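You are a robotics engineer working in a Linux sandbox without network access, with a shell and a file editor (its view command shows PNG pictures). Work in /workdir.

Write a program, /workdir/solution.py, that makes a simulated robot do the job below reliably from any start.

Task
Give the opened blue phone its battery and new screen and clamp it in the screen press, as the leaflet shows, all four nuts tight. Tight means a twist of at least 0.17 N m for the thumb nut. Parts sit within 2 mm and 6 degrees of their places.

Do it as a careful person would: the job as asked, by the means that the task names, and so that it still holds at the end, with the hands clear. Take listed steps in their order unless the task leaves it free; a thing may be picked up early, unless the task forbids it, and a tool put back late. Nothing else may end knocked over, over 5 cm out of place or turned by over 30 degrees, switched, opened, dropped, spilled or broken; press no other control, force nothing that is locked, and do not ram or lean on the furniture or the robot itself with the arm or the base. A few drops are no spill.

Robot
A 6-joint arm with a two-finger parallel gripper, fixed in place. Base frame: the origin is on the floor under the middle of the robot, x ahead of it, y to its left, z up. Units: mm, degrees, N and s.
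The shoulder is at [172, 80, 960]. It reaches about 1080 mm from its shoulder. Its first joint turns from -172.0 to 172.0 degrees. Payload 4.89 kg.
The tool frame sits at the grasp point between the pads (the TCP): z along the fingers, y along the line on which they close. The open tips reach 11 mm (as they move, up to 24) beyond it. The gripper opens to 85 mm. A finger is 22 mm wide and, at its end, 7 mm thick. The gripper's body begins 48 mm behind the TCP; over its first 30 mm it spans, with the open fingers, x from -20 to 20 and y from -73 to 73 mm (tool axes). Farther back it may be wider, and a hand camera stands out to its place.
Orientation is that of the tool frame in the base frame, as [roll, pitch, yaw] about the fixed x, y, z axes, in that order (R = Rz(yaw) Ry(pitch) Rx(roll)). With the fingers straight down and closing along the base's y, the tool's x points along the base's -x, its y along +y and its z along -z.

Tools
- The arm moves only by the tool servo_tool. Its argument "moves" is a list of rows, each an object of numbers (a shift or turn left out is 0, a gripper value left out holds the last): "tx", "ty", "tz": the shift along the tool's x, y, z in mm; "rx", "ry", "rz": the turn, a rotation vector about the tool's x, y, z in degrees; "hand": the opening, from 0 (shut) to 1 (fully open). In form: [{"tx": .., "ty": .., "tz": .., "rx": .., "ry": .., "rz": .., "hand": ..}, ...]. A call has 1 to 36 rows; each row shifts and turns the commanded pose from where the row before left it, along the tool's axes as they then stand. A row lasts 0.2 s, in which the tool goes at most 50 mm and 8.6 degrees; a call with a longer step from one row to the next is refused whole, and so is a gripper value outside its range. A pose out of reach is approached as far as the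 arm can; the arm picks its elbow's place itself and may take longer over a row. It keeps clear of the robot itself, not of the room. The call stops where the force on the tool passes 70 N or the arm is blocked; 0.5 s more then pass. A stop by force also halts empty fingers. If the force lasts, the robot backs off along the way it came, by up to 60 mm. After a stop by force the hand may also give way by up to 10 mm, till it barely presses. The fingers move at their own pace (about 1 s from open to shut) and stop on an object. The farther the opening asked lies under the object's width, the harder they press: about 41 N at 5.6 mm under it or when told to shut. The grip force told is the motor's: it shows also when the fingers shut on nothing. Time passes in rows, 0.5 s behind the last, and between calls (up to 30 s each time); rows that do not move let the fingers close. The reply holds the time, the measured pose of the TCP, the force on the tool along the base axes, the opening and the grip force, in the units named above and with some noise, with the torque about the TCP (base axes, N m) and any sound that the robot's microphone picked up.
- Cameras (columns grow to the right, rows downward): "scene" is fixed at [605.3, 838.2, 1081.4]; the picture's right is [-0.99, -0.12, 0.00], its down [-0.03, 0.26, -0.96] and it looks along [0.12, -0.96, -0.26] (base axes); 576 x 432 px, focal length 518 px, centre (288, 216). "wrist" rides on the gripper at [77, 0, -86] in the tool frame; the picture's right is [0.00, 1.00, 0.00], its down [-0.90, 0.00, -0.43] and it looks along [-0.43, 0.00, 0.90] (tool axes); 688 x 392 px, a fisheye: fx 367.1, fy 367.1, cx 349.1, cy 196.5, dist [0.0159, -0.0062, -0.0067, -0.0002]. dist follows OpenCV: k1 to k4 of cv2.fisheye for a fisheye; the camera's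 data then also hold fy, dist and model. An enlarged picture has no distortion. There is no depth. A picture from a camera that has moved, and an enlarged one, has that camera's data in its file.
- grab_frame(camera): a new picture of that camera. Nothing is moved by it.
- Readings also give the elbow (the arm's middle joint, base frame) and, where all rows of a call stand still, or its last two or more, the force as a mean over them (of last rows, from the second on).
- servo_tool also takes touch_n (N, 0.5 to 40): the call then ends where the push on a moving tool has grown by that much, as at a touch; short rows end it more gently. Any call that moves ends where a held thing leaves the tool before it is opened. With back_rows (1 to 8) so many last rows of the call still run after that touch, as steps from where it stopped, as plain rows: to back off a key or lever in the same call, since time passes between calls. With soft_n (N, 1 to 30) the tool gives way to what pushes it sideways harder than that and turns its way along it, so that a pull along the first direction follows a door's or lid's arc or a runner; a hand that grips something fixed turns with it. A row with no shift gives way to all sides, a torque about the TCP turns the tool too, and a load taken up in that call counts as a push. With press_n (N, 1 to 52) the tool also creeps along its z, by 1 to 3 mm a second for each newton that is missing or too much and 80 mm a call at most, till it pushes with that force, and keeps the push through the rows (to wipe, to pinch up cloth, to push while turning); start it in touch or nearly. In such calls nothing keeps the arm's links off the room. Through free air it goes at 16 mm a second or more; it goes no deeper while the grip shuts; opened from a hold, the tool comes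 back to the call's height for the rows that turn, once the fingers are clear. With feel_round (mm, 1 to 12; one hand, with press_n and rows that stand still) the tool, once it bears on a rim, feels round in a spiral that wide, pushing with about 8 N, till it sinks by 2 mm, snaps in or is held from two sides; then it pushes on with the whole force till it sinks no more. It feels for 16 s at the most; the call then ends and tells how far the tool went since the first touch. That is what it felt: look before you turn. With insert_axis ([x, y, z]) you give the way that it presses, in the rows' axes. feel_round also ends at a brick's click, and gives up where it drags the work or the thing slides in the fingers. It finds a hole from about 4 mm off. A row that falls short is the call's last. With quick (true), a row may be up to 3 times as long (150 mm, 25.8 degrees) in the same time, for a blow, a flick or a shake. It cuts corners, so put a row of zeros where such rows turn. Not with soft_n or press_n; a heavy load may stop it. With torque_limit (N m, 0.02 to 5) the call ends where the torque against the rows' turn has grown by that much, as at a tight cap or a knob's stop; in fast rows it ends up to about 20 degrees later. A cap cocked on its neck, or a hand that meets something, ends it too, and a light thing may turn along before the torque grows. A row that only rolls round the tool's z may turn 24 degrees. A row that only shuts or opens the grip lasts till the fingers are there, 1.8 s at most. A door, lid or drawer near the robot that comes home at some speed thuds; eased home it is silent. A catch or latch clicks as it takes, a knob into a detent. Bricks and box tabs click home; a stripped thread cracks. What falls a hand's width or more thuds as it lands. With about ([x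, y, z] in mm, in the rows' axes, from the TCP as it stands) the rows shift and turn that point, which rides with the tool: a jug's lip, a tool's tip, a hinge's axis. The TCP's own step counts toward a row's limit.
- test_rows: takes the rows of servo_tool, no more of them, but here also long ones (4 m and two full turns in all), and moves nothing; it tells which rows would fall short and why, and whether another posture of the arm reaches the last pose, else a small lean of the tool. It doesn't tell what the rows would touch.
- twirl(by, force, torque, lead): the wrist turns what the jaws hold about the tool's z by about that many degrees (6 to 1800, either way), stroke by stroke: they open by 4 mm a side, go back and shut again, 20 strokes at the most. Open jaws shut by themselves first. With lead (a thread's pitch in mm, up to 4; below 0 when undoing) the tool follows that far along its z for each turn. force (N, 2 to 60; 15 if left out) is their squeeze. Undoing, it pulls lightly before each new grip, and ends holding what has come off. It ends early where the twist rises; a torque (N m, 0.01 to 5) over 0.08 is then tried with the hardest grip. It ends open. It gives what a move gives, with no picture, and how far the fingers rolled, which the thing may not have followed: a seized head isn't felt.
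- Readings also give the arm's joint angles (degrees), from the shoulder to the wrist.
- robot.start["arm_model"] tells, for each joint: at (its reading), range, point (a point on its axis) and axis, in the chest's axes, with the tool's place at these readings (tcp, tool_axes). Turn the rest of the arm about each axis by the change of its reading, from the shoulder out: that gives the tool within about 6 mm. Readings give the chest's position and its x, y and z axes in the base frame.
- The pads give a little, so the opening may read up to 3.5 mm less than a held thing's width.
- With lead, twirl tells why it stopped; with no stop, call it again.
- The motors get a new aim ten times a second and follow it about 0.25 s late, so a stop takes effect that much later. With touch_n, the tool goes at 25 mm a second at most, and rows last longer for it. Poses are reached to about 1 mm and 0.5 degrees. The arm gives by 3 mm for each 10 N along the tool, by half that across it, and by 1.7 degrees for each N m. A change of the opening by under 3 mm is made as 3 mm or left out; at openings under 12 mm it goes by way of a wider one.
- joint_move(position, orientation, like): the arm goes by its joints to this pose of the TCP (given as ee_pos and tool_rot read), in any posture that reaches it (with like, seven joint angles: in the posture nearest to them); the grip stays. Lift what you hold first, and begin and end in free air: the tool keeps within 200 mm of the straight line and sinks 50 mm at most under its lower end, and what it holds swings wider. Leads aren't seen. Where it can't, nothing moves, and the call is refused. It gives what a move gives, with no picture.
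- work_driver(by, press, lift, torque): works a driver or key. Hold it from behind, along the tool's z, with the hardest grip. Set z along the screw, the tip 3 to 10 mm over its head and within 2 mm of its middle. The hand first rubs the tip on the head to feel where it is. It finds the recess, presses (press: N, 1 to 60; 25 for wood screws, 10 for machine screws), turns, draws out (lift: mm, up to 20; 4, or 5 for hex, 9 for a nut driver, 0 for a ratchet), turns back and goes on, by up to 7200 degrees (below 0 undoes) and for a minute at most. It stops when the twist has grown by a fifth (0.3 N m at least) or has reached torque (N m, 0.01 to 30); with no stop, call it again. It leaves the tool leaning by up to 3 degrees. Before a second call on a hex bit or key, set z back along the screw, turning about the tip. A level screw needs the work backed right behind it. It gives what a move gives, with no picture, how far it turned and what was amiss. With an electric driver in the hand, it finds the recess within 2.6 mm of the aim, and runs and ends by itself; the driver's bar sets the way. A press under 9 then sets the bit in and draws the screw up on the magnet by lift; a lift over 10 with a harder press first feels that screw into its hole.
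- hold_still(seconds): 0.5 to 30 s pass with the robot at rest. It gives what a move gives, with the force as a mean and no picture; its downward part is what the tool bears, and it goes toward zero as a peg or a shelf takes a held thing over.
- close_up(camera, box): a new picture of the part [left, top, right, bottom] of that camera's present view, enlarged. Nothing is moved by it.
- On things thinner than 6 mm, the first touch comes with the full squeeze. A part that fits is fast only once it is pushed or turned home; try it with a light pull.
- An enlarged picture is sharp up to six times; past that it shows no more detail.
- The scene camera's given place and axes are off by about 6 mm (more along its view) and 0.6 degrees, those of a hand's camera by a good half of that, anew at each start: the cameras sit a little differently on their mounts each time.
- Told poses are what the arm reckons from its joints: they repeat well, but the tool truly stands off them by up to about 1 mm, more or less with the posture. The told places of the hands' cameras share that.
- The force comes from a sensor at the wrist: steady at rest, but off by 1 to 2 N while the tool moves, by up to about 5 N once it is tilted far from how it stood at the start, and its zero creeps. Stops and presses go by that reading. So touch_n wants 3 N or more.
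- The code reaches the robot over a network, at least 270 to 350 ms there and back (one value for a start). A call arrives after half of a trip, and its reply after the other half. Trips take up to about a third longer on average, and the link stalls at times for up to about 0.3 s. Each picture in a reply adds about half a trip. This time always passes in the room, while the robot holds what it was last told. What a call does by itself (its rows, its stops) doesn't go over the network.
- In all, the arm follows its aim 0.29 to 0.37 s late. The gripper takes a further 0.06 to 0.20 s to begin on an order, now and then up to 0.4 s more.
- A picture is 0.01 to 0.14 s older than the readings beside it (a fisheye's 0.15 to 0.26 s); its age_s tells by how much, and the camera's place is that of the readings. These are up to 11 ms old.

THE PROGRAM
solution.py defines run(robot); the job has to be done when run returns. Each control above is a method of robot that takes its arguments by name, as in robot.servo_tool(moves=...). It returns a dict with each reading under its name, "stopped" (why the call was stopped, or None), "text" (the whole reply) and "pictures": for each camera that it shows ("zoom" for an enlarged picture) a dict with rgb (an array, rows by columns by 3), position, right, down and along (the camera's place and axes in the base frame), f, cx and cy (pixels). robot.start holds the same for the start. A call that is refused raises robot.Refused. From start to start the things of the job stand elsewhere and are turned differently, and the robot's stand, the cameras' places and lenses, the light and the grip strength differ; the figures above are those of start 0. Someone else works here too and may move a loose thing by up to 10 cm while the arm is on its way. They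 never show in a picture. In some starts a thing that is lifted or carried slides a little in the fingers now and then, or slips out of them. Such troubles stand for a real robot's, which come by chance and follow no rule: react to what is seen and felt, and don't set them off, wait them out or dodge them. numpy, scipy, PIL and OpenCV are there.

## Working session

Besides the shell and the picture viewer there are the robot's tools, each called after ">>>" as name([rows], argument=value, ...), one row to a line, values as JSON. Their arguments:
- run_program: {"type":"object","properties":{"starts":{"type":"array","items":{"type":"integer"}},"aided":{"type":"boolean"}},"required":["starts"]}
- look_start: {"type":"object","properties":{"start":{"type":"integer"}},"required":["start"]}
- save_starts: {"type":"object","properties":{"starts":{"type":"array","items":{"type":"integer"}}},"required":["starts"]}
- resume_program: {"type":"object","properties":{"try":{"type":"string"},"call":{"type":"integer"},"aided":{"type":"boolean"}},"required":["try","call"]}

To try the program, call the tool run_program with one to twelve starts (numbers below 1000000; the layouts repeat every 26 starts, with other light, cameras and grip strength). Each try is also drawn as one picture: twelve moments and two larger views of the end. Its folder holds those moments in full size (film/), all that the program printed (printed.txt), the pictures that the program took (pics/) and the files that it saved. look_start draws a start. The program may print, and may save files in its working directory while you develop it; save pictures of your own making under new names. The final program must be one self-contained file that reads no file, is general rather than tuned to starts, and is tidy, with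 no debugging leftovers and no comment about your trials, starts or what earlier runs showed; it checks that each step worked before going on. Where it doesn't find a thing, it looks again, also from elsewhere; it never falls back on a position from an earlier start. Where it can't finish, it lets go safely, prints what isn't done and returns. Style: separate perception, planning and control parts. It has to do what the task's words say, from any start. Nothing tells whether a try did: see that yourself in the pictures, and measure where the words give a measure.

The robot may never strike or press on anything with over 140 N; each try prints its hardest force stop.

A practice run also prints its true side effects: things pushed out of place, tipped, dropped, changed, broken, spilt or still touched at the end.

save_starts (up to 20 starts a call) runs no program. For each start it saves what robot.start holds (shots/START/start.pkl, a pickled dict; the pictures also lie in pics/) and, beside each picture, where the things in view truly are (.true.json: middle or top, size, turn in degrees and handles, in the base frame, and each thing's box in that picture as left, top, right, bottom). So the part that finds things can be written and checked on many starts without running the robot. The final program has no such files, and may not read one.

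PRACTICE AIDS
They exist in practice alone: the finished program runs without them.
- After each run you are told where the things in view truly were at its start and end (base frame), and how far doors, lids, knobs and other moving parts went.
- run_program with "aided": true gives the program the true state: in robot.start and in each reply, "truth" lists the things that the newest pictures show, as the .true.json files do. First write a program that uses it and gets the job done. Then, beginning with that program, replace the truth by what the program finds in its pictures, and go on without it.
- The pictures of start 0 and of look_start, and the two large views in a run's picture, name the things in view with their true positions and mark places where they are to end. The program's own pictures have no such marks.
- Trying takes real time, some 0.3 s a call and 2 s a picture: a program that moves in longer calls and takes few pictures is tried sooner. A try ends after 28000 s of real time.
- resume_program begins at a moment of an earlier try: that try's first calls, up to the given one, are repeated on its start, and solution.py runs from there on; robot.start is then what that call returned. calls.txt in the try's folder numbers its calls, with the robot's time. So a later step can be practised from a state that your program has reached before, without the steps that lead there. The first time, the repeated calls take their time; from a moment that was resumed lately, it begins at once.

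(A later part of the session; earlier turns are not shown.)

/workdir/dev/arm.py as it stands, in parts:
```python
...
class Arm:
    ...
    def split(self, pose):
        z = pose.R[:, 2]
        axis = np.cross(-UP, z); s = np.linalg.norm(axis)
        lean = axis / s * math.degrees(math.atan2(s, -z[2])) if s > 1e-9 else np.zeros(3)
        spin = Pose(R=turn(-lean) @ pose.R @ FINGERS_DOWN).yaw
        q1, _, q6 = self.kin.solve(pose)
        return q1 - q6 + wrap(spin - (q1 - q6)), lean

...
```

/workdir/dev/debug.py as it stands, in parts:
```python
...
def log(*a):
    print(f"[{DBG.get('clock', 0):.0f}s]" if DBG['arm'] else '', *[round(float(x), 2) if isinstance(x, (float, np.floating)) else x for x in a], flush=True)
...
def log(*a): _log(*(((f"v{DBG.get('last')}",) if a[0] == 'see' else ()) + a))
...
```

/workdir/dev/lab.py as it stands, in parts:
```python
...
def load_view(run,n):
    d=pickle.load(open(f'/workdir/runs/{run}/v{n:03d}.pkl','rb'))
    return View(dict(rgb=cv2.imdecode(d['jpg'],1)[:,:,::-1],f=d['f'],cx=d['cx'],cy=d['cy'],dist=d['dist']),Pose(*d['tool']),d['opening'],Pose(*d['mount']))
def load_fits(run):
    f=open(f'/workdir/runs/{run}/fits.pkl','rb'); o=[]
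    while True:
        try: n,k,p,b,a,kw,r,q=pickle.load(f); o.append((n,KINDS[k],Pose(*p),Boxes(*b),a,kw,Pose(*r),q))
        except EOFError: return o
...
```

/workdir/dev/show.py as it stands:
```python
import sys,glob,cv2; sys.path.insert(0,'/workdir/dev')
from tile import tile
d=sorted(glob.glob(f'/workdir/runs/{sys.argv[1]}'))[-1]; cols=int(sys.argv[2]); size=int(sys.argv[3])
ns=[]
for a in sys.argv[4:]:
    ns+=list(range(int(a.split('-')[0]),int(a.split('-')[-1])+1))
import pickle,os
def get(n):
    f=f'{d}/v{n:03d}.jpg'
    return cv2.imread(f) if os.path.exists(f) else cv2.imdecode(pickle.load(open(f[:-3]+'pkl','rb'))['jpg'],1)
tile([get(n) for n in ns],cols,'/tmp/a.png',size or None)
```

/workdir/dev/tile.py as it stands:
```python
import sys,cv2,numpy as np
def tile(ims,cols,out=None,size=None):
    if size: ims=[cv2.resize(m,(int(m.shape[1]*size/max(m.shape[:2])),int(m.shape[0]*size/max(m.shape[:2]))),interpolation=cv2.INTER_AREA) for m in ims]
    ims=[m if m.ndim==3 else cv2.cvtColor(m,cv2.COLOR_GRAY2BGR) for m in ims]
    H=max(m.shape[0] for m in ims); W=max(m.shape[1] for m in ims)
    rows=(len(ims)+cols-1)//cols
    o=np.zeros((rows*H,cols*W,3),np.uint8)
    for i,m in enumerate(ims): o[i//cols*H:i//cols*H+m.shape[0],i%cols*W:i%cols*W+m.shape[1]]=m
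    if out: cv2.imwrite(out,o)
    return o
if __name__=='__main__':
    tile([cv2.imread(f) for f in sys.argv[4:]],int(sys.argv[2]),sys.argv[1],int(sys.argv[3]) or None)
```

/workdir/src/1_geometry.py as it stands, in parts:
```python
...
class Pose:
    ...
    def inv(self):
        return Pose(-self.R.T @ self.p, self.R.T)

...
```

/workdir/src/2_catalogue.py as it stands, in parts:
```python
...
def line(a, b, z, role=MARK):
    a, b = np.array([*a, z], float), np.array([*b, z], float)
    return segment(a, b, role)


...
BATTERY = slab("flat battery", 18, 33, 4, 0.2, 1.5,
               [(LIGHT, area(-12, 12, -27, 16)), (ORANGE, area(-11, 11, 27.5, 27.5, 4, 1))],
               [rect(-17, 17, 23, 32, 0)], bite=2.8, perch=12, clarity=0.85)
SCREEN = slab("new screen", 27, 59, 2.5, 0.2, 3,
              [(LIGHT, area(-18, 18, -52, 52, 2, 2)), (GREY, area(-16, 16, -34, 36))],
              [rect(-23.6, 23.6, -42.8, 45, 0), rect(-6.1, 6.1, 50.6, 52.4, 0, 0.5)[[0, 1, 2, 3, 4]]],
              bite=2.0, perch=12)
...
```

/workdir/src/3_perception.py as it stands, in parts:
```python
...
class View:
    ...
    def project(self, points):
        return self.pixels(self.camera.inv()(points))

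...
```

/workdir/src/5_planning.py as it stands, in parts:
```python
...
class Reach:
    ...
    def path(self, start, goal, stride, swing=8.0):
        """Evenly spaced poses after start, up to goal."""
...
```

```bash
cd /workdir; python - <<'EOF'
import sys,cv2,pickle,os; sys.path.insert(0,'/workdir/dev')
from tile import tile
def get(s,n,raw=True):
    d=f'/workdir/runs/024_start{s}'
    return cv2.imdecode(pickle.load(open(f'{d}/v{n:03d}.pkl','rb'))['jpg'],1)
tile([get(28,43),get(28,44),get(44,73),get(44,75),get(50,40),get(50,42),get(48,68),get(33,56),get(38,85)],3,'/tmp/a.png',560)
EOF
grep -v "force on the tool changed" runs/024_start38/log.txt | sed -n '/^\[366s\] stock/,/^\[830s\]/p' | cut -c1-180 | grep -v "stock\|press base"
```

```text
[388s] searched [(0.83, <819.89 79.08 742.01 r 4.8 7.1 yaw -112.60>), (0.83, <819.64 79.22 743.07 r -1.0 3.1 yaw -112.69>), (0.83, <815.99 72.50 760.43 r -3.8 20.7 yaw -110.21>), (
[395s] v50 see flat battery <821.70 77.09 742.93 r -1.0 3.1 yaw -112.11> 0.85 <1.17 2.73 0.00 r 0.0 -0.0 yaw 0.58>
[395s] free <-0.01 -0.30 0.61 r -0.2 -1.9 yaw -0.17> 0.88 1.0
[395s] plan fit flat battery (89.99999999999999, array([0., 0., 0.])) [ -0.   -15.    20.23] 4 0.8
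[403s] v51 see flat battery <823.61 75.00 742.82 r -1.0 3.1 yaw -111.42> 0.75 <1.22 2.56 0.03 r 0.0 0.0 yaw 0.69>
[406s] met 5.27
[406s] TROUBLE Trouble('the fingers met something beside the flat battery')
[447s] searched [(0.87, <820.66 77.06 742.55 r -3.0 4.4 yaw -111.98>), (0.87, <820.59 77.11 742.92 r -4.0 3.4 yaw -111.98>), (0.81, <819.11 77.12 748.38 r -10.7 2.7 yaw -110.98>), 
[454s] v58 see flat battery <821.82 76.64 742.61 r -3.0 4.4 yaw -112.02> 0.81 <-0.05 1.22 0.16 r -0.0 0.0 yaw -0.04>
[454s] free <0.19 -1.15 1.45 r 1.2 -1.1 yaw -0.26> 0.89 0.95
[454s] plan fit flat battery (89.99999999999999, array([0., 0., 0.])) [ -0.   -15.    20.23] 4 0.8
[462s] v59 see flat battery <823.98 74.75 742.54 r -3.0 4.4 yaw -111.72> 0.68 <0.94 2.70 0.14 r 0.0 0.0 yaw 0.30>
[465s] met 1.52
[482s] gripped 36.0 18.1 [ 0.6 -0.5 -0.2]
[486s] v60 see flat battery <867.63 -116.94 826.40 r 0.2 -0.7 yaw -93.00> 0.76 <0.04 -0.14 -0.04 r 0.3 0.0 yaw -0.02>
[490s] v61 see flat battery <868.11 -115.97 781.34 r 0.0 -0.1 yaw -92.98> 0.74 <0.03 0.04 -0.04 r -0.0 -0.0 yaw 0.01>
[492s] v62 see flat battery <867.43 -116.77 777.61 r 0.0 -0.1 yaw -92.99> 0.74 <-0.00 0.02 -0.03 r 0.0 -0.0 yaw 0.01>
[499s] v63 see flat battery <867.65 -116.56 770.90 r -0.1 0.0 yaw -93.35> 0.57 <-0.12 -0.05 0.32 r -0.1 -0.0 yaw -0.37>
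[499s] placed flat battery <-0.12 -0.05 0.32 r -0.1 -0.0 yaw -0.37> 0.57
[499s] v63 see flat battery <867.80 -116.54 770.58 r -0.0 -0.0 yaw -93.32> 0.57 <-0.15 0.10 0.00 r 0.0 0.0 yaw -0.34>
[504s] v64 see new screen <743.47 140.67 757.27 r -0.0 -0.0 yaw -111.12> 0.97 <-0.93 -0.93 0.19 r 0.0 0.0 yaw -0.35>
[504s] free <-0.02 -0.04 0.03 r 0.2 -0.4 yaw -0.05> 0.98 1.08
[504s] plan fit new screen (89.99999999999999, array([0., 0., 0.])) [ 0.    0.   17.96] 8 0
[511s] v65 see new screen <743.22 140.08 756.85 r -0.0 -0.0 yaw -111.10> 0.96 <0.64 -0.02 -0.42 r 0.0 0.0 yaw 0.03>
[515s] gripped 53.6 16.9 [ 0.3 -0.3  0. ]
[519s] v66 see new screen <877.23 -117.03 826.50 r 0.2 0.1 yaw -93.07> 0.92 <0.05 -0.10 -0.14 r -0.4 0.1 yaw -0.04>
[523s] v67 see new screen <878.02 -117.33 792.96 r 0.2 0.1 yaw -93.08> 0.95 <-0.01 0.09 -0.05 r -0.0 0.1 yaw 0.01>
[525s] v68 see new screen <877.66 -117.70 778.70 r -0.1 -0.5 yaw -93.05> 0.96 <0.04 0.09 -0.05 r -0.0 0.1 yaw 0.02>
[535s] v69 see new screen <877.58 -117.30 775.57 r -1.7 1.7 yaw -93.09> 0.96 <0.12 -0.15 1.98 r -2.2 -0.1 yaw -0.10>
[535s] placed new screen <0.12 -0.15 1.98 r -2.2 -0.1 yaw -0.10> 0.96
[538s] v70 see new screen <877.41 -117.23 775.55 r -1.7 1.7 yaw -93.07> 0.99 <-0.06 -0.17 -0.03 r 0.0 0.0 yaw 0.02>
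[538s] free <0.00 -0.01 0.11 r -0.2 0.1 yaw -0.00> 0.99 1.1
[538s] v71 see new screen <877.44 -117.21 775.36 r -1.6 1.7 yaw -93.06> 0.98 <0.16 -0.29 1.74 r -2.1 -0.0 yaw -0.09>
[538s] placed new screen <0.16 -0.29 1.74 r -2.1 -0.0 yaw -0.09> 0.98
[538s] plan fit new screen (89.99999999999999, array([0., 0., 0.])) [ 0.    0.   17.96] 8 0
[544s] v72 see new screen <877.37 -117.42 775.79 r -1.7 1.7 yaw -93.08> 0.89 <0.20 -0.04 0.24 r -0.0 -0.0 yaw -0.01>
[551s] gripped 53.6 17.5 [ 0.2 -0.3 -0.3]
[553s] v73 see new screen <877.36 -116.90 826.56 r -0.0 0.1 yaw -93.02> 0.92 <-0.07 -0.32 0.08 r -0.2 -0.0 yaw 0.00>
[556s] v74 see new screen <878.25 -117.32 793.07 r -0.1 0.1 yaw -93.03> 0.95 <0.01 0.09 0.01 r -0.0 -0.0 yaw -0.00>
[559s] v75 see new screen <877.60 -117.01 778.95 r -0.2 0.2 yaw -93.02> 0.96 <-0.11 0.04 -0.02 r -0.1 -0.0 yaw -0.00>
[587s] v76 see new screen <877.64 -116.47 775.92 r -1.7 1.9 yaw -93.75> 0.96 <-0.37 -0.02 2.10 r -2.2 0.1 yaw -0.77>
[587s] placed new screen <-0.37 -0.02 2.10 r -2.2 0.1 yaw -0.77> 0.96
[590s] v77 see new screen <877.50 -116.90 775.65 r -1.7 1.9 yaw -93.74> 0.99 <0.44 -0.10 -0.27 r 0.0 0.0 yaw 0.01>
[590s] free <-0.00 0.04 -0.11 r -0.1 -0.1 yaw -0.00> 0.99 1.1
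[590s] v78 see new screen <877.58 -116.90 775.22 r -1.6 1.7 yaw -93.72> 0.98 <-0.31 -0.16 1.62 r -2.1 -0.0 yaw -0.74>
[590s] placed new screen <-0.31 -0.16 1.62 r -2.1 -0.0 yaw -0.74> 0.98
[590s] plan fit new screen (89.99999999999999, array([0., 0., 0.])) [ 0.    0.   17.96] 8 0
[596s] v79 see new screen <877.66 -116.75 775.93 r -1.7 1.9 yaw -93.74> 0.93 <-0.16 0.14 0.29 r -0.0 0.0 yaw -0.00>
[607s] gripped 53.6 18.0 [-0.4  0.  -0.4]
[608s] v80 see new screen <877.50 -117.24 826.42 r 0.1 0.1 yaw -93.16> 0.92 <0.02 -0.19 0.12 r -0.0 -0.0 yaw -0.13>
[612s] v81 see new screen <877.29 -117.15 794.07 r 0.1 0.1 yaw -93.17> 0.94 <0.00 -0.01 0.05 r -0.0 -0.0 yaw -0.02>
[615s] v82 see new screen <877.58 -117.24 779.20 r -0.0 0.1 yaw -93.23> 0.95 <-0.01 0.09 0.03 r -0.1 -0.0 yaw -0.03>
[643s] v83 see new screen <877.80 -117.40 775.81 r -1.6 1.6 yaw -93.18> 0.94 <0.40 0.27 2.07 r -2.1 -0.1 yaw -0.21>
[643s] placed new screen <0.40 0.27 2.07 r -2.1 -0.1 yaw -0.21> 0.94
[646s] v84 see new screen <877.69 -117.78 775.60 r -1.6 1.6 yaw -93.18> 0.98 <0.39 -0.07 -0.22 r -0.0 0.0 yaw 0.00>
[646s] free <0.00 0.02 0.02 r -0.2 0.0 yaw -0.00> 0.99 1.09
[646s] v85 see new screen <877.76 -117.79 775.32 r -1.6 1.6 yaw -93.18> 0.98 <0.42 0.10 1.67 r -2.0 -0.1 yaw -0.20>
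[646s] placed new screen <0.42 0.10 1.67 r -2.0 -0.1 yaw -0.20> 0.98
[646s] plan fit new screen (89.99999999999999, array([0., 0., 0.])) [ 0.    0.   17.96] 8 0
[652s] v86 see new screen <877.84 -117.39 775.84 r -1.6 1.6 yaw -93.17> 0.89 <-0.40 0.12 0.25 r 0.0 0.0 yaw 0.01>
[659s] gripped 53.6 17.6 [-0.1 -0.1 -0.1]
[660s]   ! stopped in row 4: the held thing left the tool; the commanded pose is now the measured one
[660s] TROUBLE Trouble('the part slipped out of the fingers')
[700s] searched [(0.97, <876.96 -118.68 776.45 r -1.8 3.6 yaw -92.85>), (0.98, <876.96 -118.68 776.44 r -1.7 3.7 yaw -92.85>), (0.95, <877.08 -118.65 776.37 r -2.3 3.0 yaw -92.84>)
[709s] v93 see new screen <877.11 -118.33 776.42 r -1.7 3.7 yaw -92.81> 0.9 <-0.35 0.13 -0.02 r 0.0 -0.0 yaw 0.04>
[709s] free <-0.03 0.13 -0.52 r 0.9 -0.7 yaw 0.01> 0.96 1.0
[709s] v94 see new screen <877.30 -118.27 775.28 r -1.7 1.7 yaw -92.74> 0.98 <1.07 -0.37 1.80 r -2.2 -0.1 yaw 0.23>
[709s] placed new screen <1.07 -0.37 1.80 r -2.2 -0.1 yaw 0.23> 0.98
[709s] plan fit new screen (89.99999999999999, array([0., 0., 0.])) [ 0.    0.   17.96] 8 0
[715s] v95 see new screen <877.03 -118.20 776.31 r -1.7 3.7 yaw -92.82> 0.8 <-0.12 -0.08 -0.12 r 0.0 0.0 yaw -0.01>
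[724s] gripped 53.3 17.7 [-0.1  0.   1.9]
[726s] v96 see new screen <877.83 -116.93 825.12 r 0.6 -0.8 yaw -93.17> 0.89 <-0.04 0.00 -0.25 r 0.8 -0.2 yaw 0.04>
[729s] v97 see new screen <877.28 -116.76 793.33 r -0.1 -0.5 yaw -93.18> 0.93 <-0.02 0.07 -0.10 r 0.1 -0.2 yaw -0.02>
[732s] v98 see new screen <877.29 -116.59 778.33 r -0.4 -0.4 yaw -93.19> 0.95 <-0.07 0.13 -0.00 r -0.2 -0.1 yaw -0.01>
[760s] v99 see new screen <877.34 -116.33 775.80 r -1.7 1.8 yaw -93.26> 0.96 <-0.76 -0.19 2.06 r -2.2 0.0 yaw -0.29>
[760s] placed new screen <-0.76 -0.19 2.06 r -2.2 0.0 yaw -0.29> 0.96
[763s] v100 see new screen <877.23 -116.32 775.75 r -1.7 1.8 yaw -93.27> 0.99 <-0.01 -0.12 -0.06 r 0.0 -0.0 yaw -0.01>
[763s] free <0.00 0.00 0.01 r -0.0 0.1 yaw 0.00> 0.99 1.1
[763s] v101 see new screen <877.25 -116.27 775.60 r -1.4 1.9 yaw -93.26> 0.97 <-0.72 -0.32 1.85 r -2.1 0.2 yaw -0.27>
[763s] placed new screen <-0.72 -0.32 1.85 r -2.1 0.2 yaw -0.27> 0.97
[763s] plan fit new screen (89.99999999999999, array([0., 0., 0.])) [ 0.    0.   17.96] 8 0
[769s] v102 see new screen <877.40 -116.33 775.87 r -1.7 1.8 yaw -93.28> 0.95 <-0.00 0.17 0.13 r 0.0 0.0 yaw -0.00>
[776s] gripped 53.6 18.0 [-0.1 -0.1  0.5]
[778s] v103 see new screen <876.78 -116.95 826.48 r -0.2 0.1 yaw -92.76> 0.92 <-0.03 0.00 0.13 r -0.3 -0.1 yaw 0.01>
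[781s] v104 see new screen <877.42 -116.79 792.94 r 0.3 -0.3 yaw -92.77> 0.93 <-0.01 0.05 0.06 r -0.0 -0.1 yaw -0.01>
[784s] v105 see new screen <877.87 -117.08 778.34 r 0.1 -0.3 yaw -92.74> 0.95 <-0.01 0.06 -0.00 r -0.0 -0.1 yaw 0.03>
[797s] v106 see new screen <878.23 -116.76 775.59 r -1.5 1.7 yaw -92.95> 0.94 <-0.53 0.27 1.92 r -2.0 0.1 yaw 0.02>
[797s] placed new screen <-0.53 0.27 1.92 r -2.0 0.1 yaw 0.02> 0.94
[800s] v107 see new screen <877.80 -116.60 775.44 r -1.5 1.7 yaw -92.94> 0.98 <-0.14 -0.43 -0.17 r -0.0 0.0 yaw 0.01>
[800s] free <0.00 0.01 0.08 r -0.2 0.0 yaw -0.01> 0.99 1.09
[800s] v108 see new screen <877.84 -116.58 775.21 r -1.5 1.6 yaw -92.93> 0.98 <-0.48 0.09 1.58 r -2.0 0.0 yaw 0.04>
[800s] placed new screen <-0.48 0.09 1.58 r -2.0 0.0 yaw 0.04> 0.98
[800s] v108 see new screen <877.89 -116.82 773.63 r -0.0 -0.0 yaw -92.56> 0.73 <-0.23 0.15 0.00 r 0.0 0.0 yaw 0.42>
[804s] v109 see top pad <783.07 19.07 750.65 r 0.0 0.0 yaw 84.24> 0.9 <-0.19 -1.13 0.07 r 0.0 0.0 yaw 0.16>
[804s] free <0.03 0.10 -0.20 r -0.5 0.3 yaw -0.02> 0.92 1.0
[804s] plan fit top pad (-89.99999999999999, array([0., 0., 0.])) [ 0.   0.  13.2] 8 0
[810s] v110 see top pad <782.88 19.14 750.73 r 0.0 0.0 yaw 84.21> 0.91 <0.05 0.20 0.08 r 0.0 0.0 yaw -0.03>
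[815s] gripped 56.1 22.2 [0.4 0.1 0. ]
[818s] v111 see top pad <876.28 -117.49 831.48 r -0.0 0.4 yaw 86.69> 0.98 <-0.04 0.27 -0.05 r 0.2 -0.0 yaw 0.00>
[822s] v112 see top pad <876.45 -117.46 800.29 r -0.0 0.4 yaw 86.69> 0.95 <0.02 0.04 0.01 r 0.0 0.0 yaw 0.01>
[830s] caught <0.25 -0.07 -4.73 r 0.0 -0.1 yaw 0.15> [0.3 0.3 0.4]
```

View /tmp/a.png

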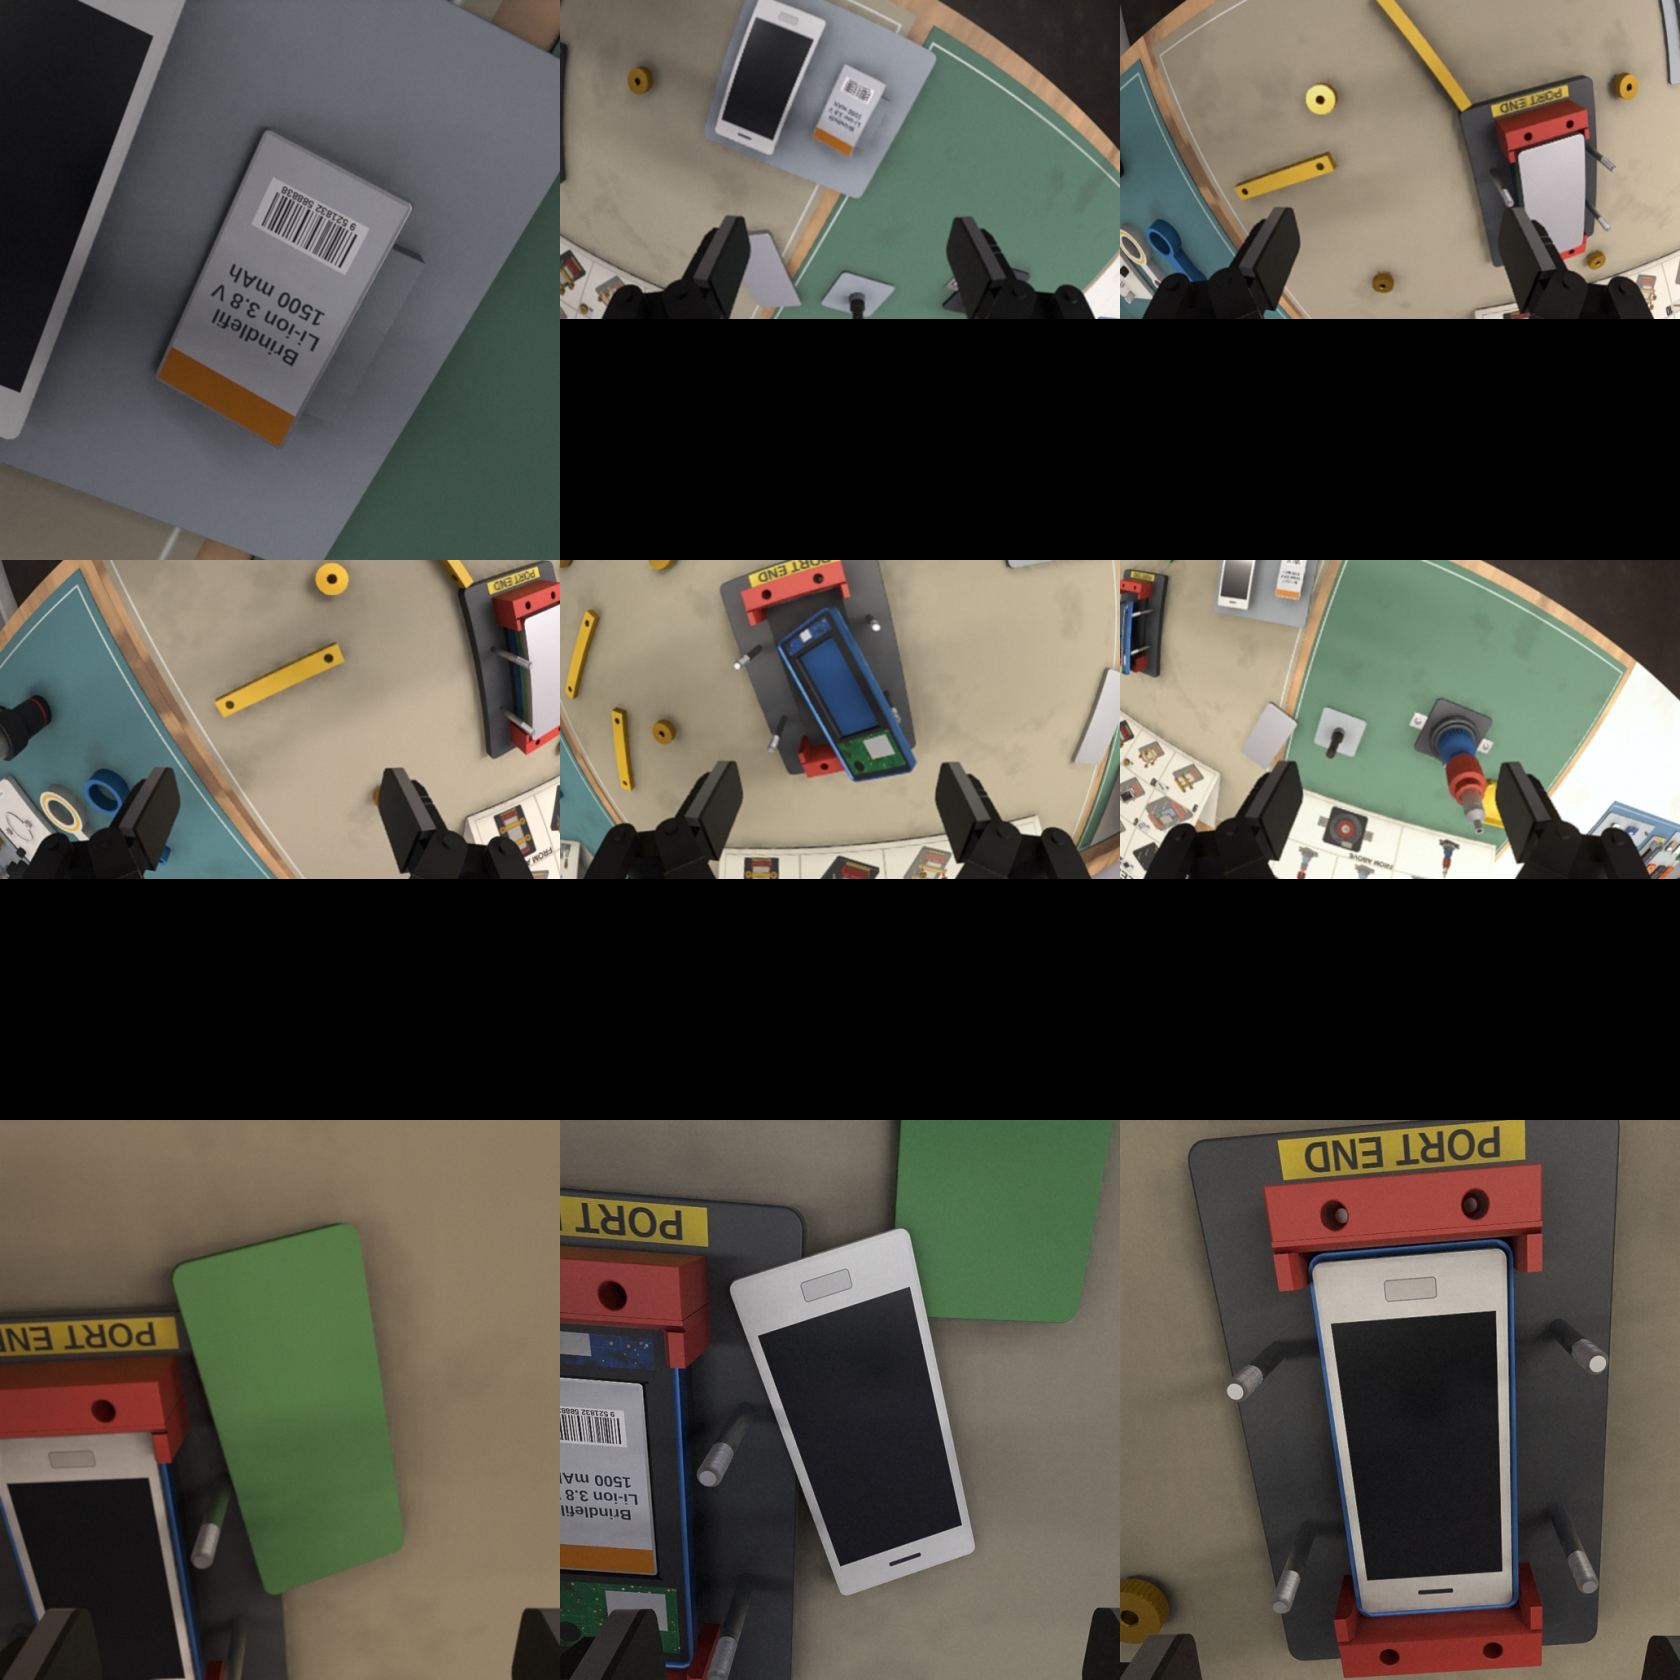

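```bash
cd /workdir; python dev/show.py 024_start38 3 600 58-63; grep -h "placed flat battery" runs/02[34]*/log.txt | cut -c1-120; grep -h "placed new screen" runs/02[34]*/log.txt | cut -c1-120
```

```text
[364s] placed flat battery <-0.19 -0.14 0.72 r 0.1 0.0 yaw -0.23> 0.97
[324s] placed flat battery <-0.19 -0.41 0.79 r -0.1 0.0 yaw -0.09> 0.98
[302s] placed flat battery <0.01 -0.10 0.80 r -0.2 0.0 yaw -0.23> 0.97
[405s] placed flat battery <-0.04 -0.38 0.43 r 0.1 0.1 yaw -0.08> 0.99
[291s] placed flat battery <0.01 0.19 0.31 r 0.2 -0.0 yaw -0.05> 0.97
[348s] placed flat battery <-0.18 -0.04 0.64 r -0.0 0.0 yaw -0.12> 0.98
[499s] placed flat battery <-0.12 -0.05 0.32 r -0.1 -0.0 yaw -0.37> 0.57
[287s] placed flat battery <-0.07 -0.35 0.47 r 0.1 -0.0 yaw -0.02> 0.94
[283s] placed flat battery <0.01 0.19 0.65 r -0.0 -0.0 yaw 0.19> 0.99
[336s] placed flat battery <-0.37 -0.17 0.70 r -0.0 0.0 yaw -0.14> 0.98
[343s] placed flat battery <-0.02 -0.17 1.22 r 0.0 -0.0 yaw -0.02> 0.95
[447s] placed flat battery <0.02 0.10 1.48 r 0.0 0.0 yaw -0.03> 0.94
[415s] placed new screen <-0.11 0.37 -0.34 r 0.2 -0.1 yaw 0.10> 0.92
[383s] placed new screen <-0.08 -0.25 -0.37 r 0.1 0.1 yaw -0.17> 0.94
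[348s] placed new screen <0.20 0.48 -0.49 r -0.0 -0.0 yaw -0.03> 0.92
[502s] placed new screen <-0.31 -0.02 -0.31 r 0.2 0.0 yaw 0.02> 0.9
[342s] placed new screen <-0.42 0.14 -0.05 r 0.8 -0.0 yaw 0.03> 0.89
[385s] placed new screen <-0.13 0.67 -0.39 r 0.1 0.0 yaw -0.12> 0.91
[535s] placed new screen <0.12 -0.15 1.98 r -2.2 -0.1 yaw -0.10> 0.96
[538s] placed new screen <0.16 -0.29 1.74 r -2.1 -0.0 yaw -0.09> 0.98
[587s] placed new screen <-0.37 -0.02 2.10 r -2.2 0.1 yaw -0.77> 0.96
[590s] placed new screen <-0.31 -0.16 1.62 r -2.1 -0.0 yaw -0.74> 0.98
[643s] placed new screen <0.40 0.27 2.07 r -2.1 -0.1 yaw -0.21> 0.94
[646s] placed new screen <0.42 0.10 1.67 r -2.0 -0.1 yaw -0.20> 0.98
[709s] placed new screen <1.07 -0.37 1.80 r -2.2 -0.1 yaw 0.23> 0.98
[760s] placed new screen <-0.76 -0.19 2.06 r -2.2 0.0 yaw -0.29> 0.96
[763s] placed new screen <-0.72 -0.32 1.85 r -2.1 0.2 yaw -0.27> 0.97
[797s] placed new screen <-0.53 0.27 1.92 r -2.0 0.1 yaw 0.02> 0.94
[800s] placed new screen <-0.48 0.09 1.58 r -2.0 0.0 yaw 0.04> 0.98
[327s] placed new screen <-0.16 0.05 -0.39 r 0.2 0.1 yaw 0.06> 0.93
[349s] placed new screen <0.07 -0.08 -0.38 r -0.2 -0.0 yaw 0.32> 0.9
[369s] placed new screen <-0.18 0.36 -0.29 r 0.2 0.0 yaw -0.16> 0.91
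[378s] placed new screen <-0.02 0.36 -0.28 r 0.1 0.0 yaw 0.08> 0.87
[506s] placed new screen <0.28 0.41 -0.23 r 0.0 0.0 yaw -0.17> 0.86
```

View /tmp/a.png

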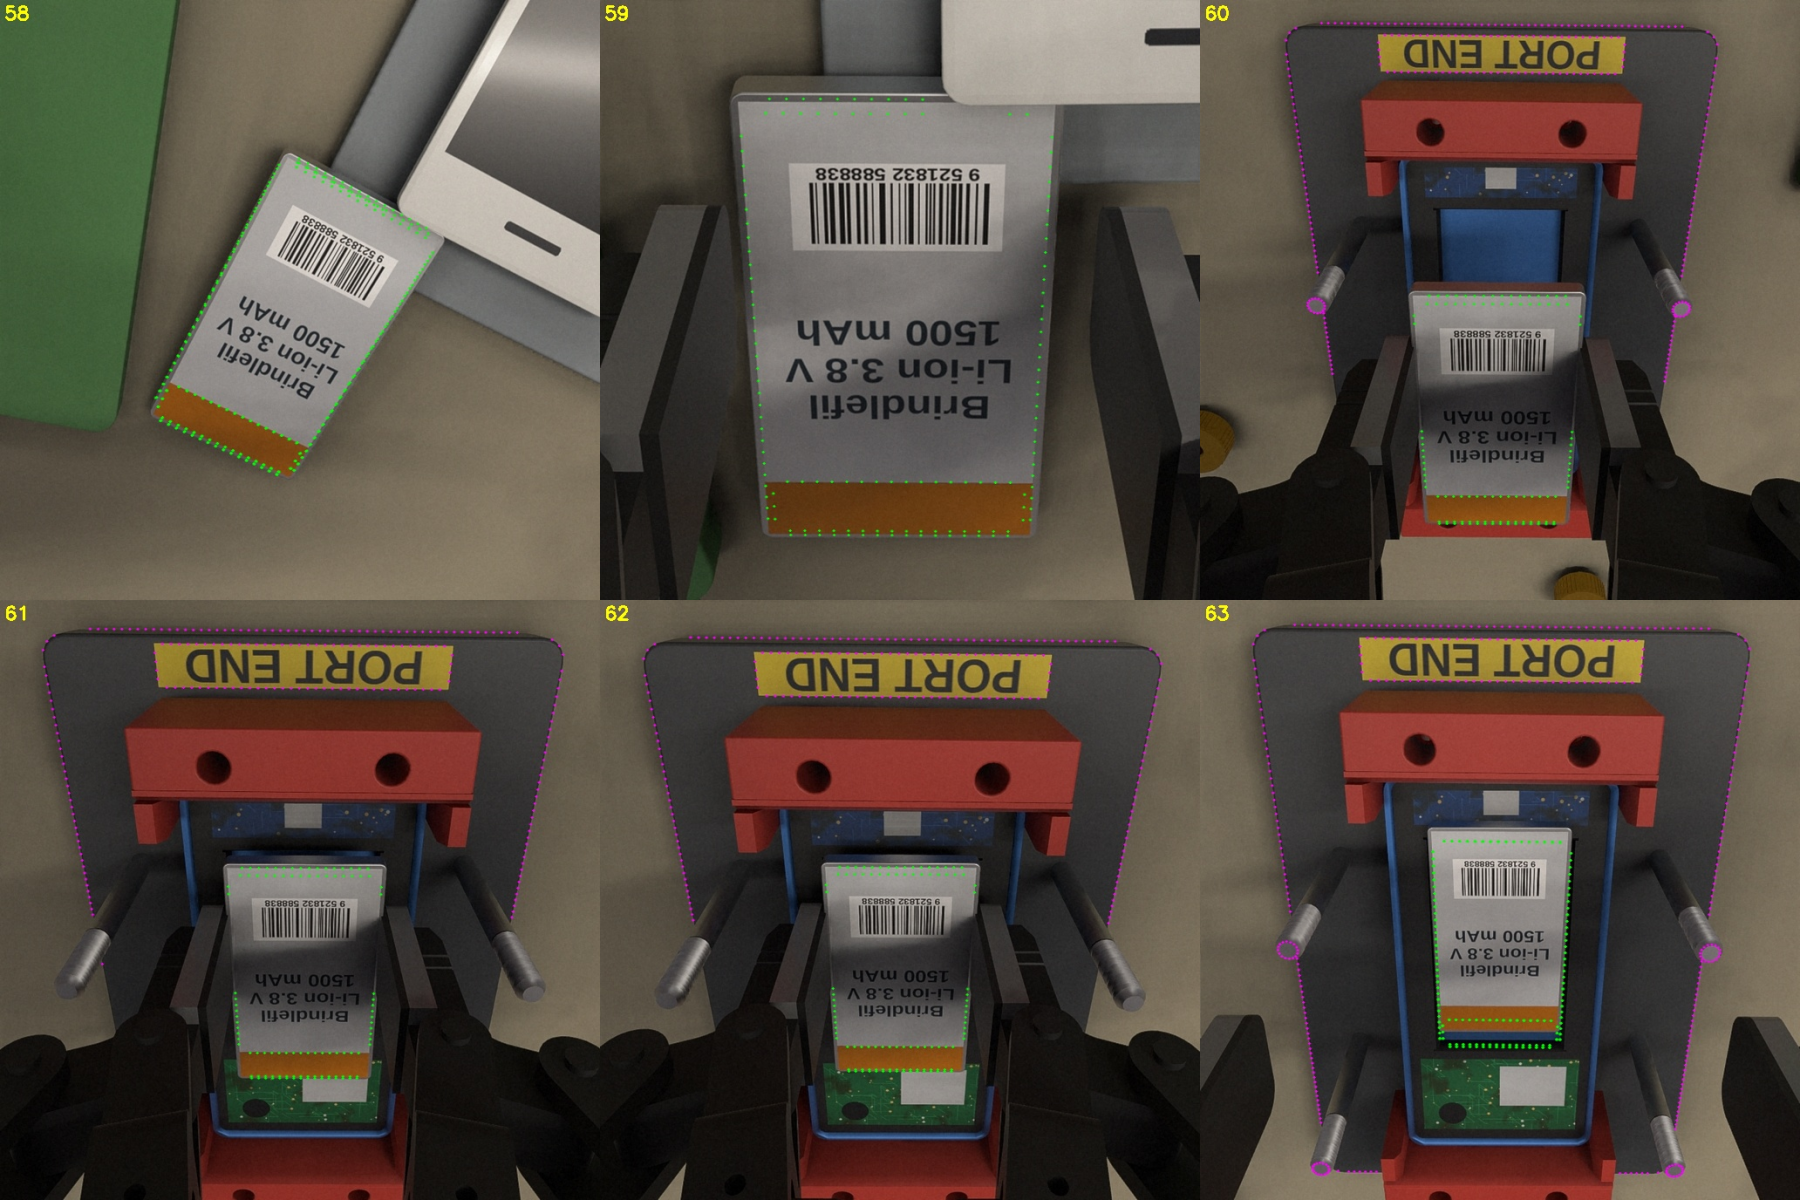

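```bash
cd /workdir; python - <<'EOF'
import glob,re
for d in sorted(glob.glob('runs/02[34]_start*')+glob.glob('runs/018_start*')):
    L=open(d+'/log.txt').read().split('\n'); held=False; n=0; out=[]; carries=0
    for l in L:
        if 'gripped' in l: held=True; carries+=1
        if 'placed' in l or 'TROUBLE' in l or 'stroke' in l or ' free ' in l: held=False
        m=re.search(r'(v\d+) see (.*?) <(.*?)> ([\d.]+) <([-\d.]+) ([-\d.]+) ([-\d.]+) r ([-\d.]+) ([-\d.]+) yaw ([-\d.]+)>',l)
        if held and m and m[2]!='press base' and float(m[3].split()[2])>780:
            v=[float(x) for x in m.groups()[4:]]
            if float(m[4])>.6 and (max(map(abs,v[:3]))>1.6 or max(map(abs,v[3:]))>2.5): out.append((m[1],m[2],m[4],v))
    print(d,carries,sum('slipped out' in l and 'TROUBLE' in l for l in L))
    for o in out: print('     ',o)
EOF
for s in 32 33 34 37 40 43 47 48; do echo $s $(grep "turned" runs/024_start$s/log.txt | head -1 | awk '{print $5}') $(grep "turned" runs/024_start$s/log.txt | awk '{printf "%d/%s ", $3, $4; if (NR%4==0) printf "| "}'); done
```

```text
runs/018_start11 6 2
      ('v21', 'thick pad', '0.84', [-0.21, 0.17, -5.0, 0.9, 0.0, -0.04])
      ('v24', 'thick pad', '0.71', [-0.05, -4.31, -3.4, 2.8, 0.0, -0.07])
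      ('v28', 'thick pad', '0.7', [0.02, -5.26, -1.09, 2.9, -0.1, -0.07])
      ('v29', 'thick pad', '0.64', [0.01, -2.62, 0.98, 1.7, -0.0, -0.08])
runs/018_start13 17 0
runs/018_start14 18 0
runs/018_start15 8 0
      ('v21', 'thick pad', '0.68', [-0.14, -4.26, -2.39, 5.1, 0.0, -0.07])
      ('v27', 'thick pad', '0.73', [-0.14, -4.46, -2.3, 5.2, 0.1, -0.15])
      ('v33', 'thick pad', '0.72', [-0.13, -4.66, -2.46, 5.3, 0.0, -0.09])
      ('v39', 'thick pad', '0.69', [-0.13, -4.49, -2.16, 5.0, -0.0, -0.07])
      ('v44', 'thick pad', '0.7', [-0.14, -4.76, -2.19, 4.6, 0.1, -0.17])
runs/018_start17 16 0
      ('v20', 'thick pad', '0.71', [-0.23, -5.74, -3.63, 0.0, 0.0, -0.45])
      ('v50', 'top pad', '0.71', [-0.11, -6.05, -0.91, 4.5, -0.0, -0.05])
runs/018_start18 20 0
      ('v24', 'thick pad', '0.63', [-0.2, -5.08, -2.06, 4.7, 0.0, -0.18])
      ('v51', 'top pad', '0.68', [-0.18, -5.26, -1.41, 4.5, 0.1, -0.17])
runs/018_start2 11 1
      ('v21', 'thick pad', '0.66', [-0.08, -6.6, -1.18, 5.6, 0.0, -0.02])
      ('v22', 'thick pad', '0.76', [-0.24, -0.97, -2.19, 3.3, -0.0, -0.08])
runs/018_start22 19 0
      ('v29', 'thick pad', '0.67', [-0.07, -4.76, -1.92, 4.6, -0.0, -0.05])
      ('v30', 'thick pad', '0.76', [-0.08, 0.81, -2.76, 2.0, 0.0, 0.02])
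runs/018_start6 18 0
      ('v18', 'thick pad', '0.77', [0.16, -2.16, -3.54, -1.5, 0.0, -0.03])
      ('v23', 'thick pad', '0.79', [0.16, -1.07, -3.05, -1.9, -0.0, -0.01])
      ('v91', 'thumb nut', '0.63', [0.06, -0.46, -0.85, -8.9, 0.0, -0.0])
runs/018_start7 10 0
      ('v18', 'thick pad', '0.7', [-0.07, -4.94, -2.13, 5.1, 0.0, 0.02])
      ('v23', 'thick pad', '0.72', [-0.02, -3.95, -2.34, 4.4, -0.0, -0.02])
      ('v28', 'thick pad', '0.71', [0.02, -4.29, -2.11, 4.4, 0.0, 0.01])
      ('v33', 'thick pad', '0.68', [-0.02, -5.08, -2.33, 5.7, 0.0, -0.01])
      ('v38', 'thick pad', '0.73', [-0.03, -4.15, -2.05, 4.8, 0.0, -0.03])
      ('v43', 'thick pad', '0.69', [-0.03, -4.68, -1.84, 5.0, 0.0, -0.05])
      ('v48', 'thick pad', '0.72', [-0.04, -4.48, -2.11, 4.7, 0.0, 0.01])
      ('v53', 'thick pad', '0.71', [-0.01, -4.54, -1.76, 4.9, 0.0, 0.05])
runs/018_start8 2 0
runs/018_start9 19 0
      ('v21', 'thick pad', '0.68', [-0.06, 0.52, -2.45, 1.7, -0.0, 0.01])
      ('v43', 'top pad', '0.67', [0.06, 6.66, -0.79, -4.8, -0.0, 0.11])
runs/023_start26 15 0
runs/023_start41 18 0
runs/024_start28 6 1
runs/024_start32 17 0
runs/024_start33 17 3
runs/024_start34 15 0
runs/024_start37 19 0
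runs/024_start38 22 4
      ('v127', 'top pad', '0.97', [-0.02, -0.19, 0.09, 2.8, -0.0, -0.04])
      ('v157', 'top pad', '0.96', [-0.01, -0.23, 0.16, 2.6, -0.0, -0.05])
      ('v183', 'top pad', '0.96', [-0.0, -0.17, 0.09, 2.7, -0.0, -0.04])
      ('v197', 'top pad', '0.98', [-0.03, -0.16, -0.03, 2.6, 0.0, -0.01])
      ('v199', 'top pad', '0.96', [-0.02, -0.22, 0.16, 2.6, 0.0, -0.03])
runs/024_start40 17 0
runs/024_start43 14 0
runs/024_start44 11 2
runs/024_start47 17 0
      ('v75', 'thumb nut', '0.7', [-1.08, 1.67, -0.09, 0.3, 0.0, 0.0])
      ('v77', 'thumb nut', '0.82', [0.09, -1.11, -1.14, 6.4, 0.0, 0.0])
runs/024_start48 21 1
      ('v87', 'press plate', '0.81', [-0.16, 1.02, 1.66, -0.3, -0.0, 0.08])
runs/024_start50 6 1
32 33.2 34/0.03 36/0.01 35/0.04 34/0.03 | 41/0.11 33/0.13 45/0.09 36/0.19 | 33/0.24 16/0.23 33/0.24 20/0.31 | 4/0.26 28/0.32 4/0.27 16/0.23 | 20/0.24 24/0.29 36/0.18 28/0.27 | 8/0.28 32/0.26 4/0.24 24/0.34 | 8/0.33 24/0.25 4/0.24 4/0.26 | 8/0.33 28/0.3 4/0.31 24/0.25 |
33 34.7 36/0.03 35/0.02 35/0.02 35/0.03 | 41/0.08 40/0.1 33/0.05 39/0.16 | 36/0.21 32/0.28 34/0.19 20/0.26 | 12/0.23 4/0.3 24/0.26 24/0.24 | 20/0.23 4/0.25 24/0.23 4/0.25 | 32/0.26 12/0.28 4/0.24 28/0.28 |
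34 22.8 34/0.03 34/0.04 36/0.02 35/0.05 | 43/0.07 44/0.11 45/0.14 39/0.19 | 33/0.21 33/0.22 34/0.16 28/0.24 | 8/0.24 36/0.22 35/0.21 36/0.23 | 36/0.22 4/0.25 20/0.26 36/0.22 | 36/0.2 36/0.22 20/0.24 36/0.23 | 36/0.23 8/0.23 36/0.22 8/0.25 | 20/0.25 8/0.25 24/0.27 36/0.21 | 20/0.22 8/0.27 24/0.26 8/0.25 | 36/0.17 8/0.26 24/0.22 8/0.24 | 20/0.24 8/0.23 24/0.22 8/0.22 | 20/0.26 8/0.22 4/0.2 8/0.25 | 20/0.21 12/0.2 28/0.25 8/0.2 |
37 43.8 35/0.02 35/0.02 33/0.04 33/0.07 | 41/0.11 34/0.1 42/0.1 40/0.1 | 26/0.25 35/0.27 18/0.28 18/0.24 | 4/0.27 12/0.24 16/0.33 4/0.3 | 4/0.24 12/0.23 16/0.27 4/0.25 |
40 31.2 36/0.01 33/0.04 35/0.03 33/0.04 | 33/0.04 39/0.11 44/0.11 43/0.09 | 35/0.24 26/0.26 34/0.25 31/0.25 | 8/0.25 4/0.24 8/0.25 4/0.27 |
43 34.0 36/0.03 34/0.03 35/0.02 35/0.02 | 33/0.03 33/0.03 35/0.03 37/0.16 | 30/0.23 33/0.04 36/0.18 11/0.25 | 4/0.24 33/0.17 12/0.27 28/0.31 | 4/0.24 19/0.24 20/0.27 4/0.29 | 8/0.34 20/0.24 20/0.25 4/0.26 | 8/0.26 4/0.25 20/0.26 4/0.24 |
47 32.5 34/0.03 34/0.03 35/0.02 36/0.01 | 45/0.08 33/0.02 42/0.1 36/0.02 | 35/0.2 34/0.03 14/0.25 47/0.1 | 36/0.19 33/0.04 36/0.22 34/0.23 | 4/0.31 46/0.06 24/0.27 4/0.31 | 4/0.24 42/0.04 24/0.25 4/0.28 | 4/0.27 42/0.07 28/0.24 36/0.27 | 8/0.27 40/0.04 28/0.29 4/0.26 | 8/0.31 36/0.08 28/0.26 36/0.19 | 8/0.29 40/0.08 8/0.22 4/0.24 | 8/0.23 39/0.09 4/0.27 4/0.26 | 8/0.22 35/0.1 4/0.27 4/0.25 | 8/0.23 33/0.07 4/0.27 4/0.23 | 8/0.23 40/0.1 4/0.27 4/0.24 | 8/0.23 36/0.12 4/0.28 4/0.25 | 8/0.23 35/0.15 4/0.28 4/0.25 | 8/0.21 24/0.29 4/0.26 4/0.24 | 8/0.19 4/0.21 4/0.26 4/0.25 |
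48 30.7 35/0.02 34/0.05 36/0.02 36/0.01 | 45/0.08 39/0.14 34/0.12 33/0.14 | 25/0.26 11/0.29 26/0.3 33/0.21 | 36/0.22 16/0.24 28/0.25 4/0.28 | 8/0.25 16/0.26 4/0.3 4/0.27 | 16/0.28 20/0.31 8/0.24 4/0.25 | 16/0.26 20/0.3 4/0.28 4/0.25 |
```

```bash
cd /workdir; cat > /tmp/t.py <<'EOF'
exec(open('/workdir/dev/lab.py').read())
# top-down redraws of the empty board, in the frame of the screen as it was laid out
ims=[]
for run,scr,bat in (('024_start33',None,None),('024_start48',None,None)):
    F=load_fits(run)
    S=[f for f in F if f[1] is SCREEN and f[7]>.9 and abs(f[6].p[2]-756.5)<1.5][-1][6] if run.endswith('48') else [f for f in F if f[0]==49 and f[1] is SCREEN][0][6]
    B=[f for f in F if f[1] is BATTERY and f[7]>.8 and abs(f[6].p[2]-758.3)<1.5][-1][6]
    print(S, S.inv()@B)
    for n in ([56,55,51] if run.endswith('33') else [62,63,67]):
        v=load_view(run,n); print(v.rgb.shape, v.f)
        g=np.arange(-130,130,.5); X,Y=np.meshgrid(g,-g)
        P=S(np.dstack([X,Y,np.full(X.shape,-2.5)])); uv=v.project(P).astype(np.float32)
        im=cv2.remap(v.rgb[:,:,::-1].copy(),uv[...,0],uv[...,1],cv2.INTER_CUBIC)
        im=np.clip((im.astype(float)-60)*2.2,0,255).astype(np.uint8)
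        for k in range(-120,121,20):
            cv2.line(im,(260+2*k,0),(260+2*k,8),(0,0,255)); cv2.line(im,(0,260+2*k),(8,260+2*k),(0,0,255))
        ims.append(im)
tile(ims,3,'/tmp/a.png',None)
EOF
python /tmp/t.py; python - <<'EOF'
import glob,re,collections,numpy as np
P=collections.defaultdict(list); I=collections.defaultdict(list); H=collections.defaultdict(list)
for d in sorted(glob.glob('/workdir/runs/02[34]_start*')):
    L=open(d+'/log.txt').read().split('\n')
    for i,l in enumerate(L):
        m=re.search(r'placed (.*?) <([-\d.]+) ([-\d.]+) ([-\d.]+) r ([-\d.]+) ([-\d.]+) yaw ([-\d.]+)> ([\d.]+)',l)
        if m and not d.endswith('38'): P[m[1]].append([float(x) for x in m.groups()[1:]])
        m=re.search(r' free <([-\d.]+) ([-\d.]+) ([-\d.]+) r ([-\d.]+) ([-\d.]+) yaw ([-\d.]+)> ([\d.]+) ([\d.]+)',l)
        if m and not d.endswith(('28','44','50','38')):
            k=re.search(r'see (.*?) <(.*?)> ([\d.]+)',L[i-1]); I[k[1]].append([float(k[3]),float(m[7])-float(k[3]),abs(float(m[3])),np.hypot(float(m[4]),float(m[5]))])
np.set_printoptions(precision=2,suppress=True,linewidth=200)
for k,v in P.items(): v=np.array(v); print('placed',k,len(v),'q',np.sort(v[:,6])[:4],'xy',np.hypot(v[:,0],v[:,1]).max().round(2),'z',v[:,2].min(),v[:,2].max(),'tilt',np.hypot(v[:,3],v[:,4]).max().round(1),'yaw',abs(v[:,5]).max())
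for k,v in I.items(): v=np.array(v); print('insp',k,len(v),'q',np.sort(v[:,0])[:4],'gain',np.sort(v[:,1])[-3:],'z',np.sort(v[:,2])[-3:],'tilt',np.sort(v[:,3])[-3:])
EOF
```

```text
<641.37 -301.51 756.38 r -0.0 -0.0 yaw -118.51> <-86.19 -0.06 2.02 r 0.0 0.0 yaw -0.03>
(688, 688, 3) 759.3
(392, 688, 3) 367.1
(392, 688, 3) 367.1
<702.70 141.81 756.33 r -0.0 -0.0 yaw -103.16> <-86.03 -0.69 1.91 r 0.0 0.0 yaw 0.07>
(392, 688, 3) 367.1
(392, 688, 3) 367.1
(392, 688, 3) 367.1
placed end stop 26 q [0.81 0.85 0.85 0.87] xy 1.01 z -0.7 0.61 tilt 0.3 yaw 0.55
placed thick pad 13 q [0.74 0.77 0.77 0.77] xy 0.89 z -0.48 -0.16 tilt 0.5 yaw 0.31
placed opened phone 12 q [0.9  0.9  0.91 0.91] xy 0.82 z 0.61 1.23 tilt 0.4 yaw 0.38
placed flat battery 11 q [0.94 0.94 0.95 0.97] xy 0.45 z 0.31 1.48 tilt 0.2 yaw 0.23
placed new screen 11 q [0.86 0.87 0.89 0.9 ] xy 0.68 z -0.49 -0.05 tilt 0.8 yaw 0.32
placed top pad 11 q [0.97 0.98 0.98 0.98] xy 0.48 z 0.31 0.92 tilt 0.3 yaw 0.26
placed press plate 11 q [0.96 0.96 0.96 0.96] xy 0.63 z 0.28 0.9 tilt 1.1 yaw 0.4
placed clamp bar 20 q [0.91 0.91 0.92 0.93] xy 0.67 z 0.21 0.68 tilt 0.1 yaw 0.46
placed thumb nut 40 q [0.7  0.71 0.71 0.73] xy 0.77 z -0.04 1.43 tilt 0.2 yaw 0.0
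insp end stop 26 q [0.72 0.75 0.76 0.79] gain [0.05 0.07 0.08] z [1.03 1.27 1.76] tilt [0.71 0.81 0.91]
insp thick pad 14 q [0.92 0.97 0.98 0.98] gain [0.01 0.01 0.03] z [0.34 0.4  0.49] tilt [0.3  0.36 0.8 ]
insp opened phone 10 q [0.87 0.87 0.88 0.89] gain [0.02 0.03 0.05] z [0.62 0.69 0.95] tilt [0.57 0.57 0.95]
insp flat battery 10 q [0.82 0.84 0.91 0.91] gain [0.03 0.07 0.09] z [0.8  1.82 1.88] tilt [0.81 0.86 0.92]
insp new screen 11 q [0.93 0.94 0.97 0.97] gain [0.01 0.01 0.02] z [0.31 0.34 0.35] tilt [0.32 0.32 0.4 ]
insp top pad 13 q [0.57 0.6  0.75 0.83] gain [0.07 0.15 0.21] z [0.48 0.61 0.63] tilt [0.85 0.92 3.61]
insp press plate 13 q [0.67 0.71 0.75 0.85] gain [0.16 0.17 0.2 ] z [0.81 1.27 1.76] tilt [1.28 2.56 2.79]
insp clamp bar 31 q [0.74 0.81 0.83 0.9 ] gain [0.1  0.13 0.21] z [0.94 1.2  1.68] tilt [2.64 4.64 5.87]
insp thumb nut 52 q [0.65 0.66 0.68 0.77] gain [0.18 0.21 0.21] z [2.   2.34 4.44] tilt [3.38 7.73 8.84]
```

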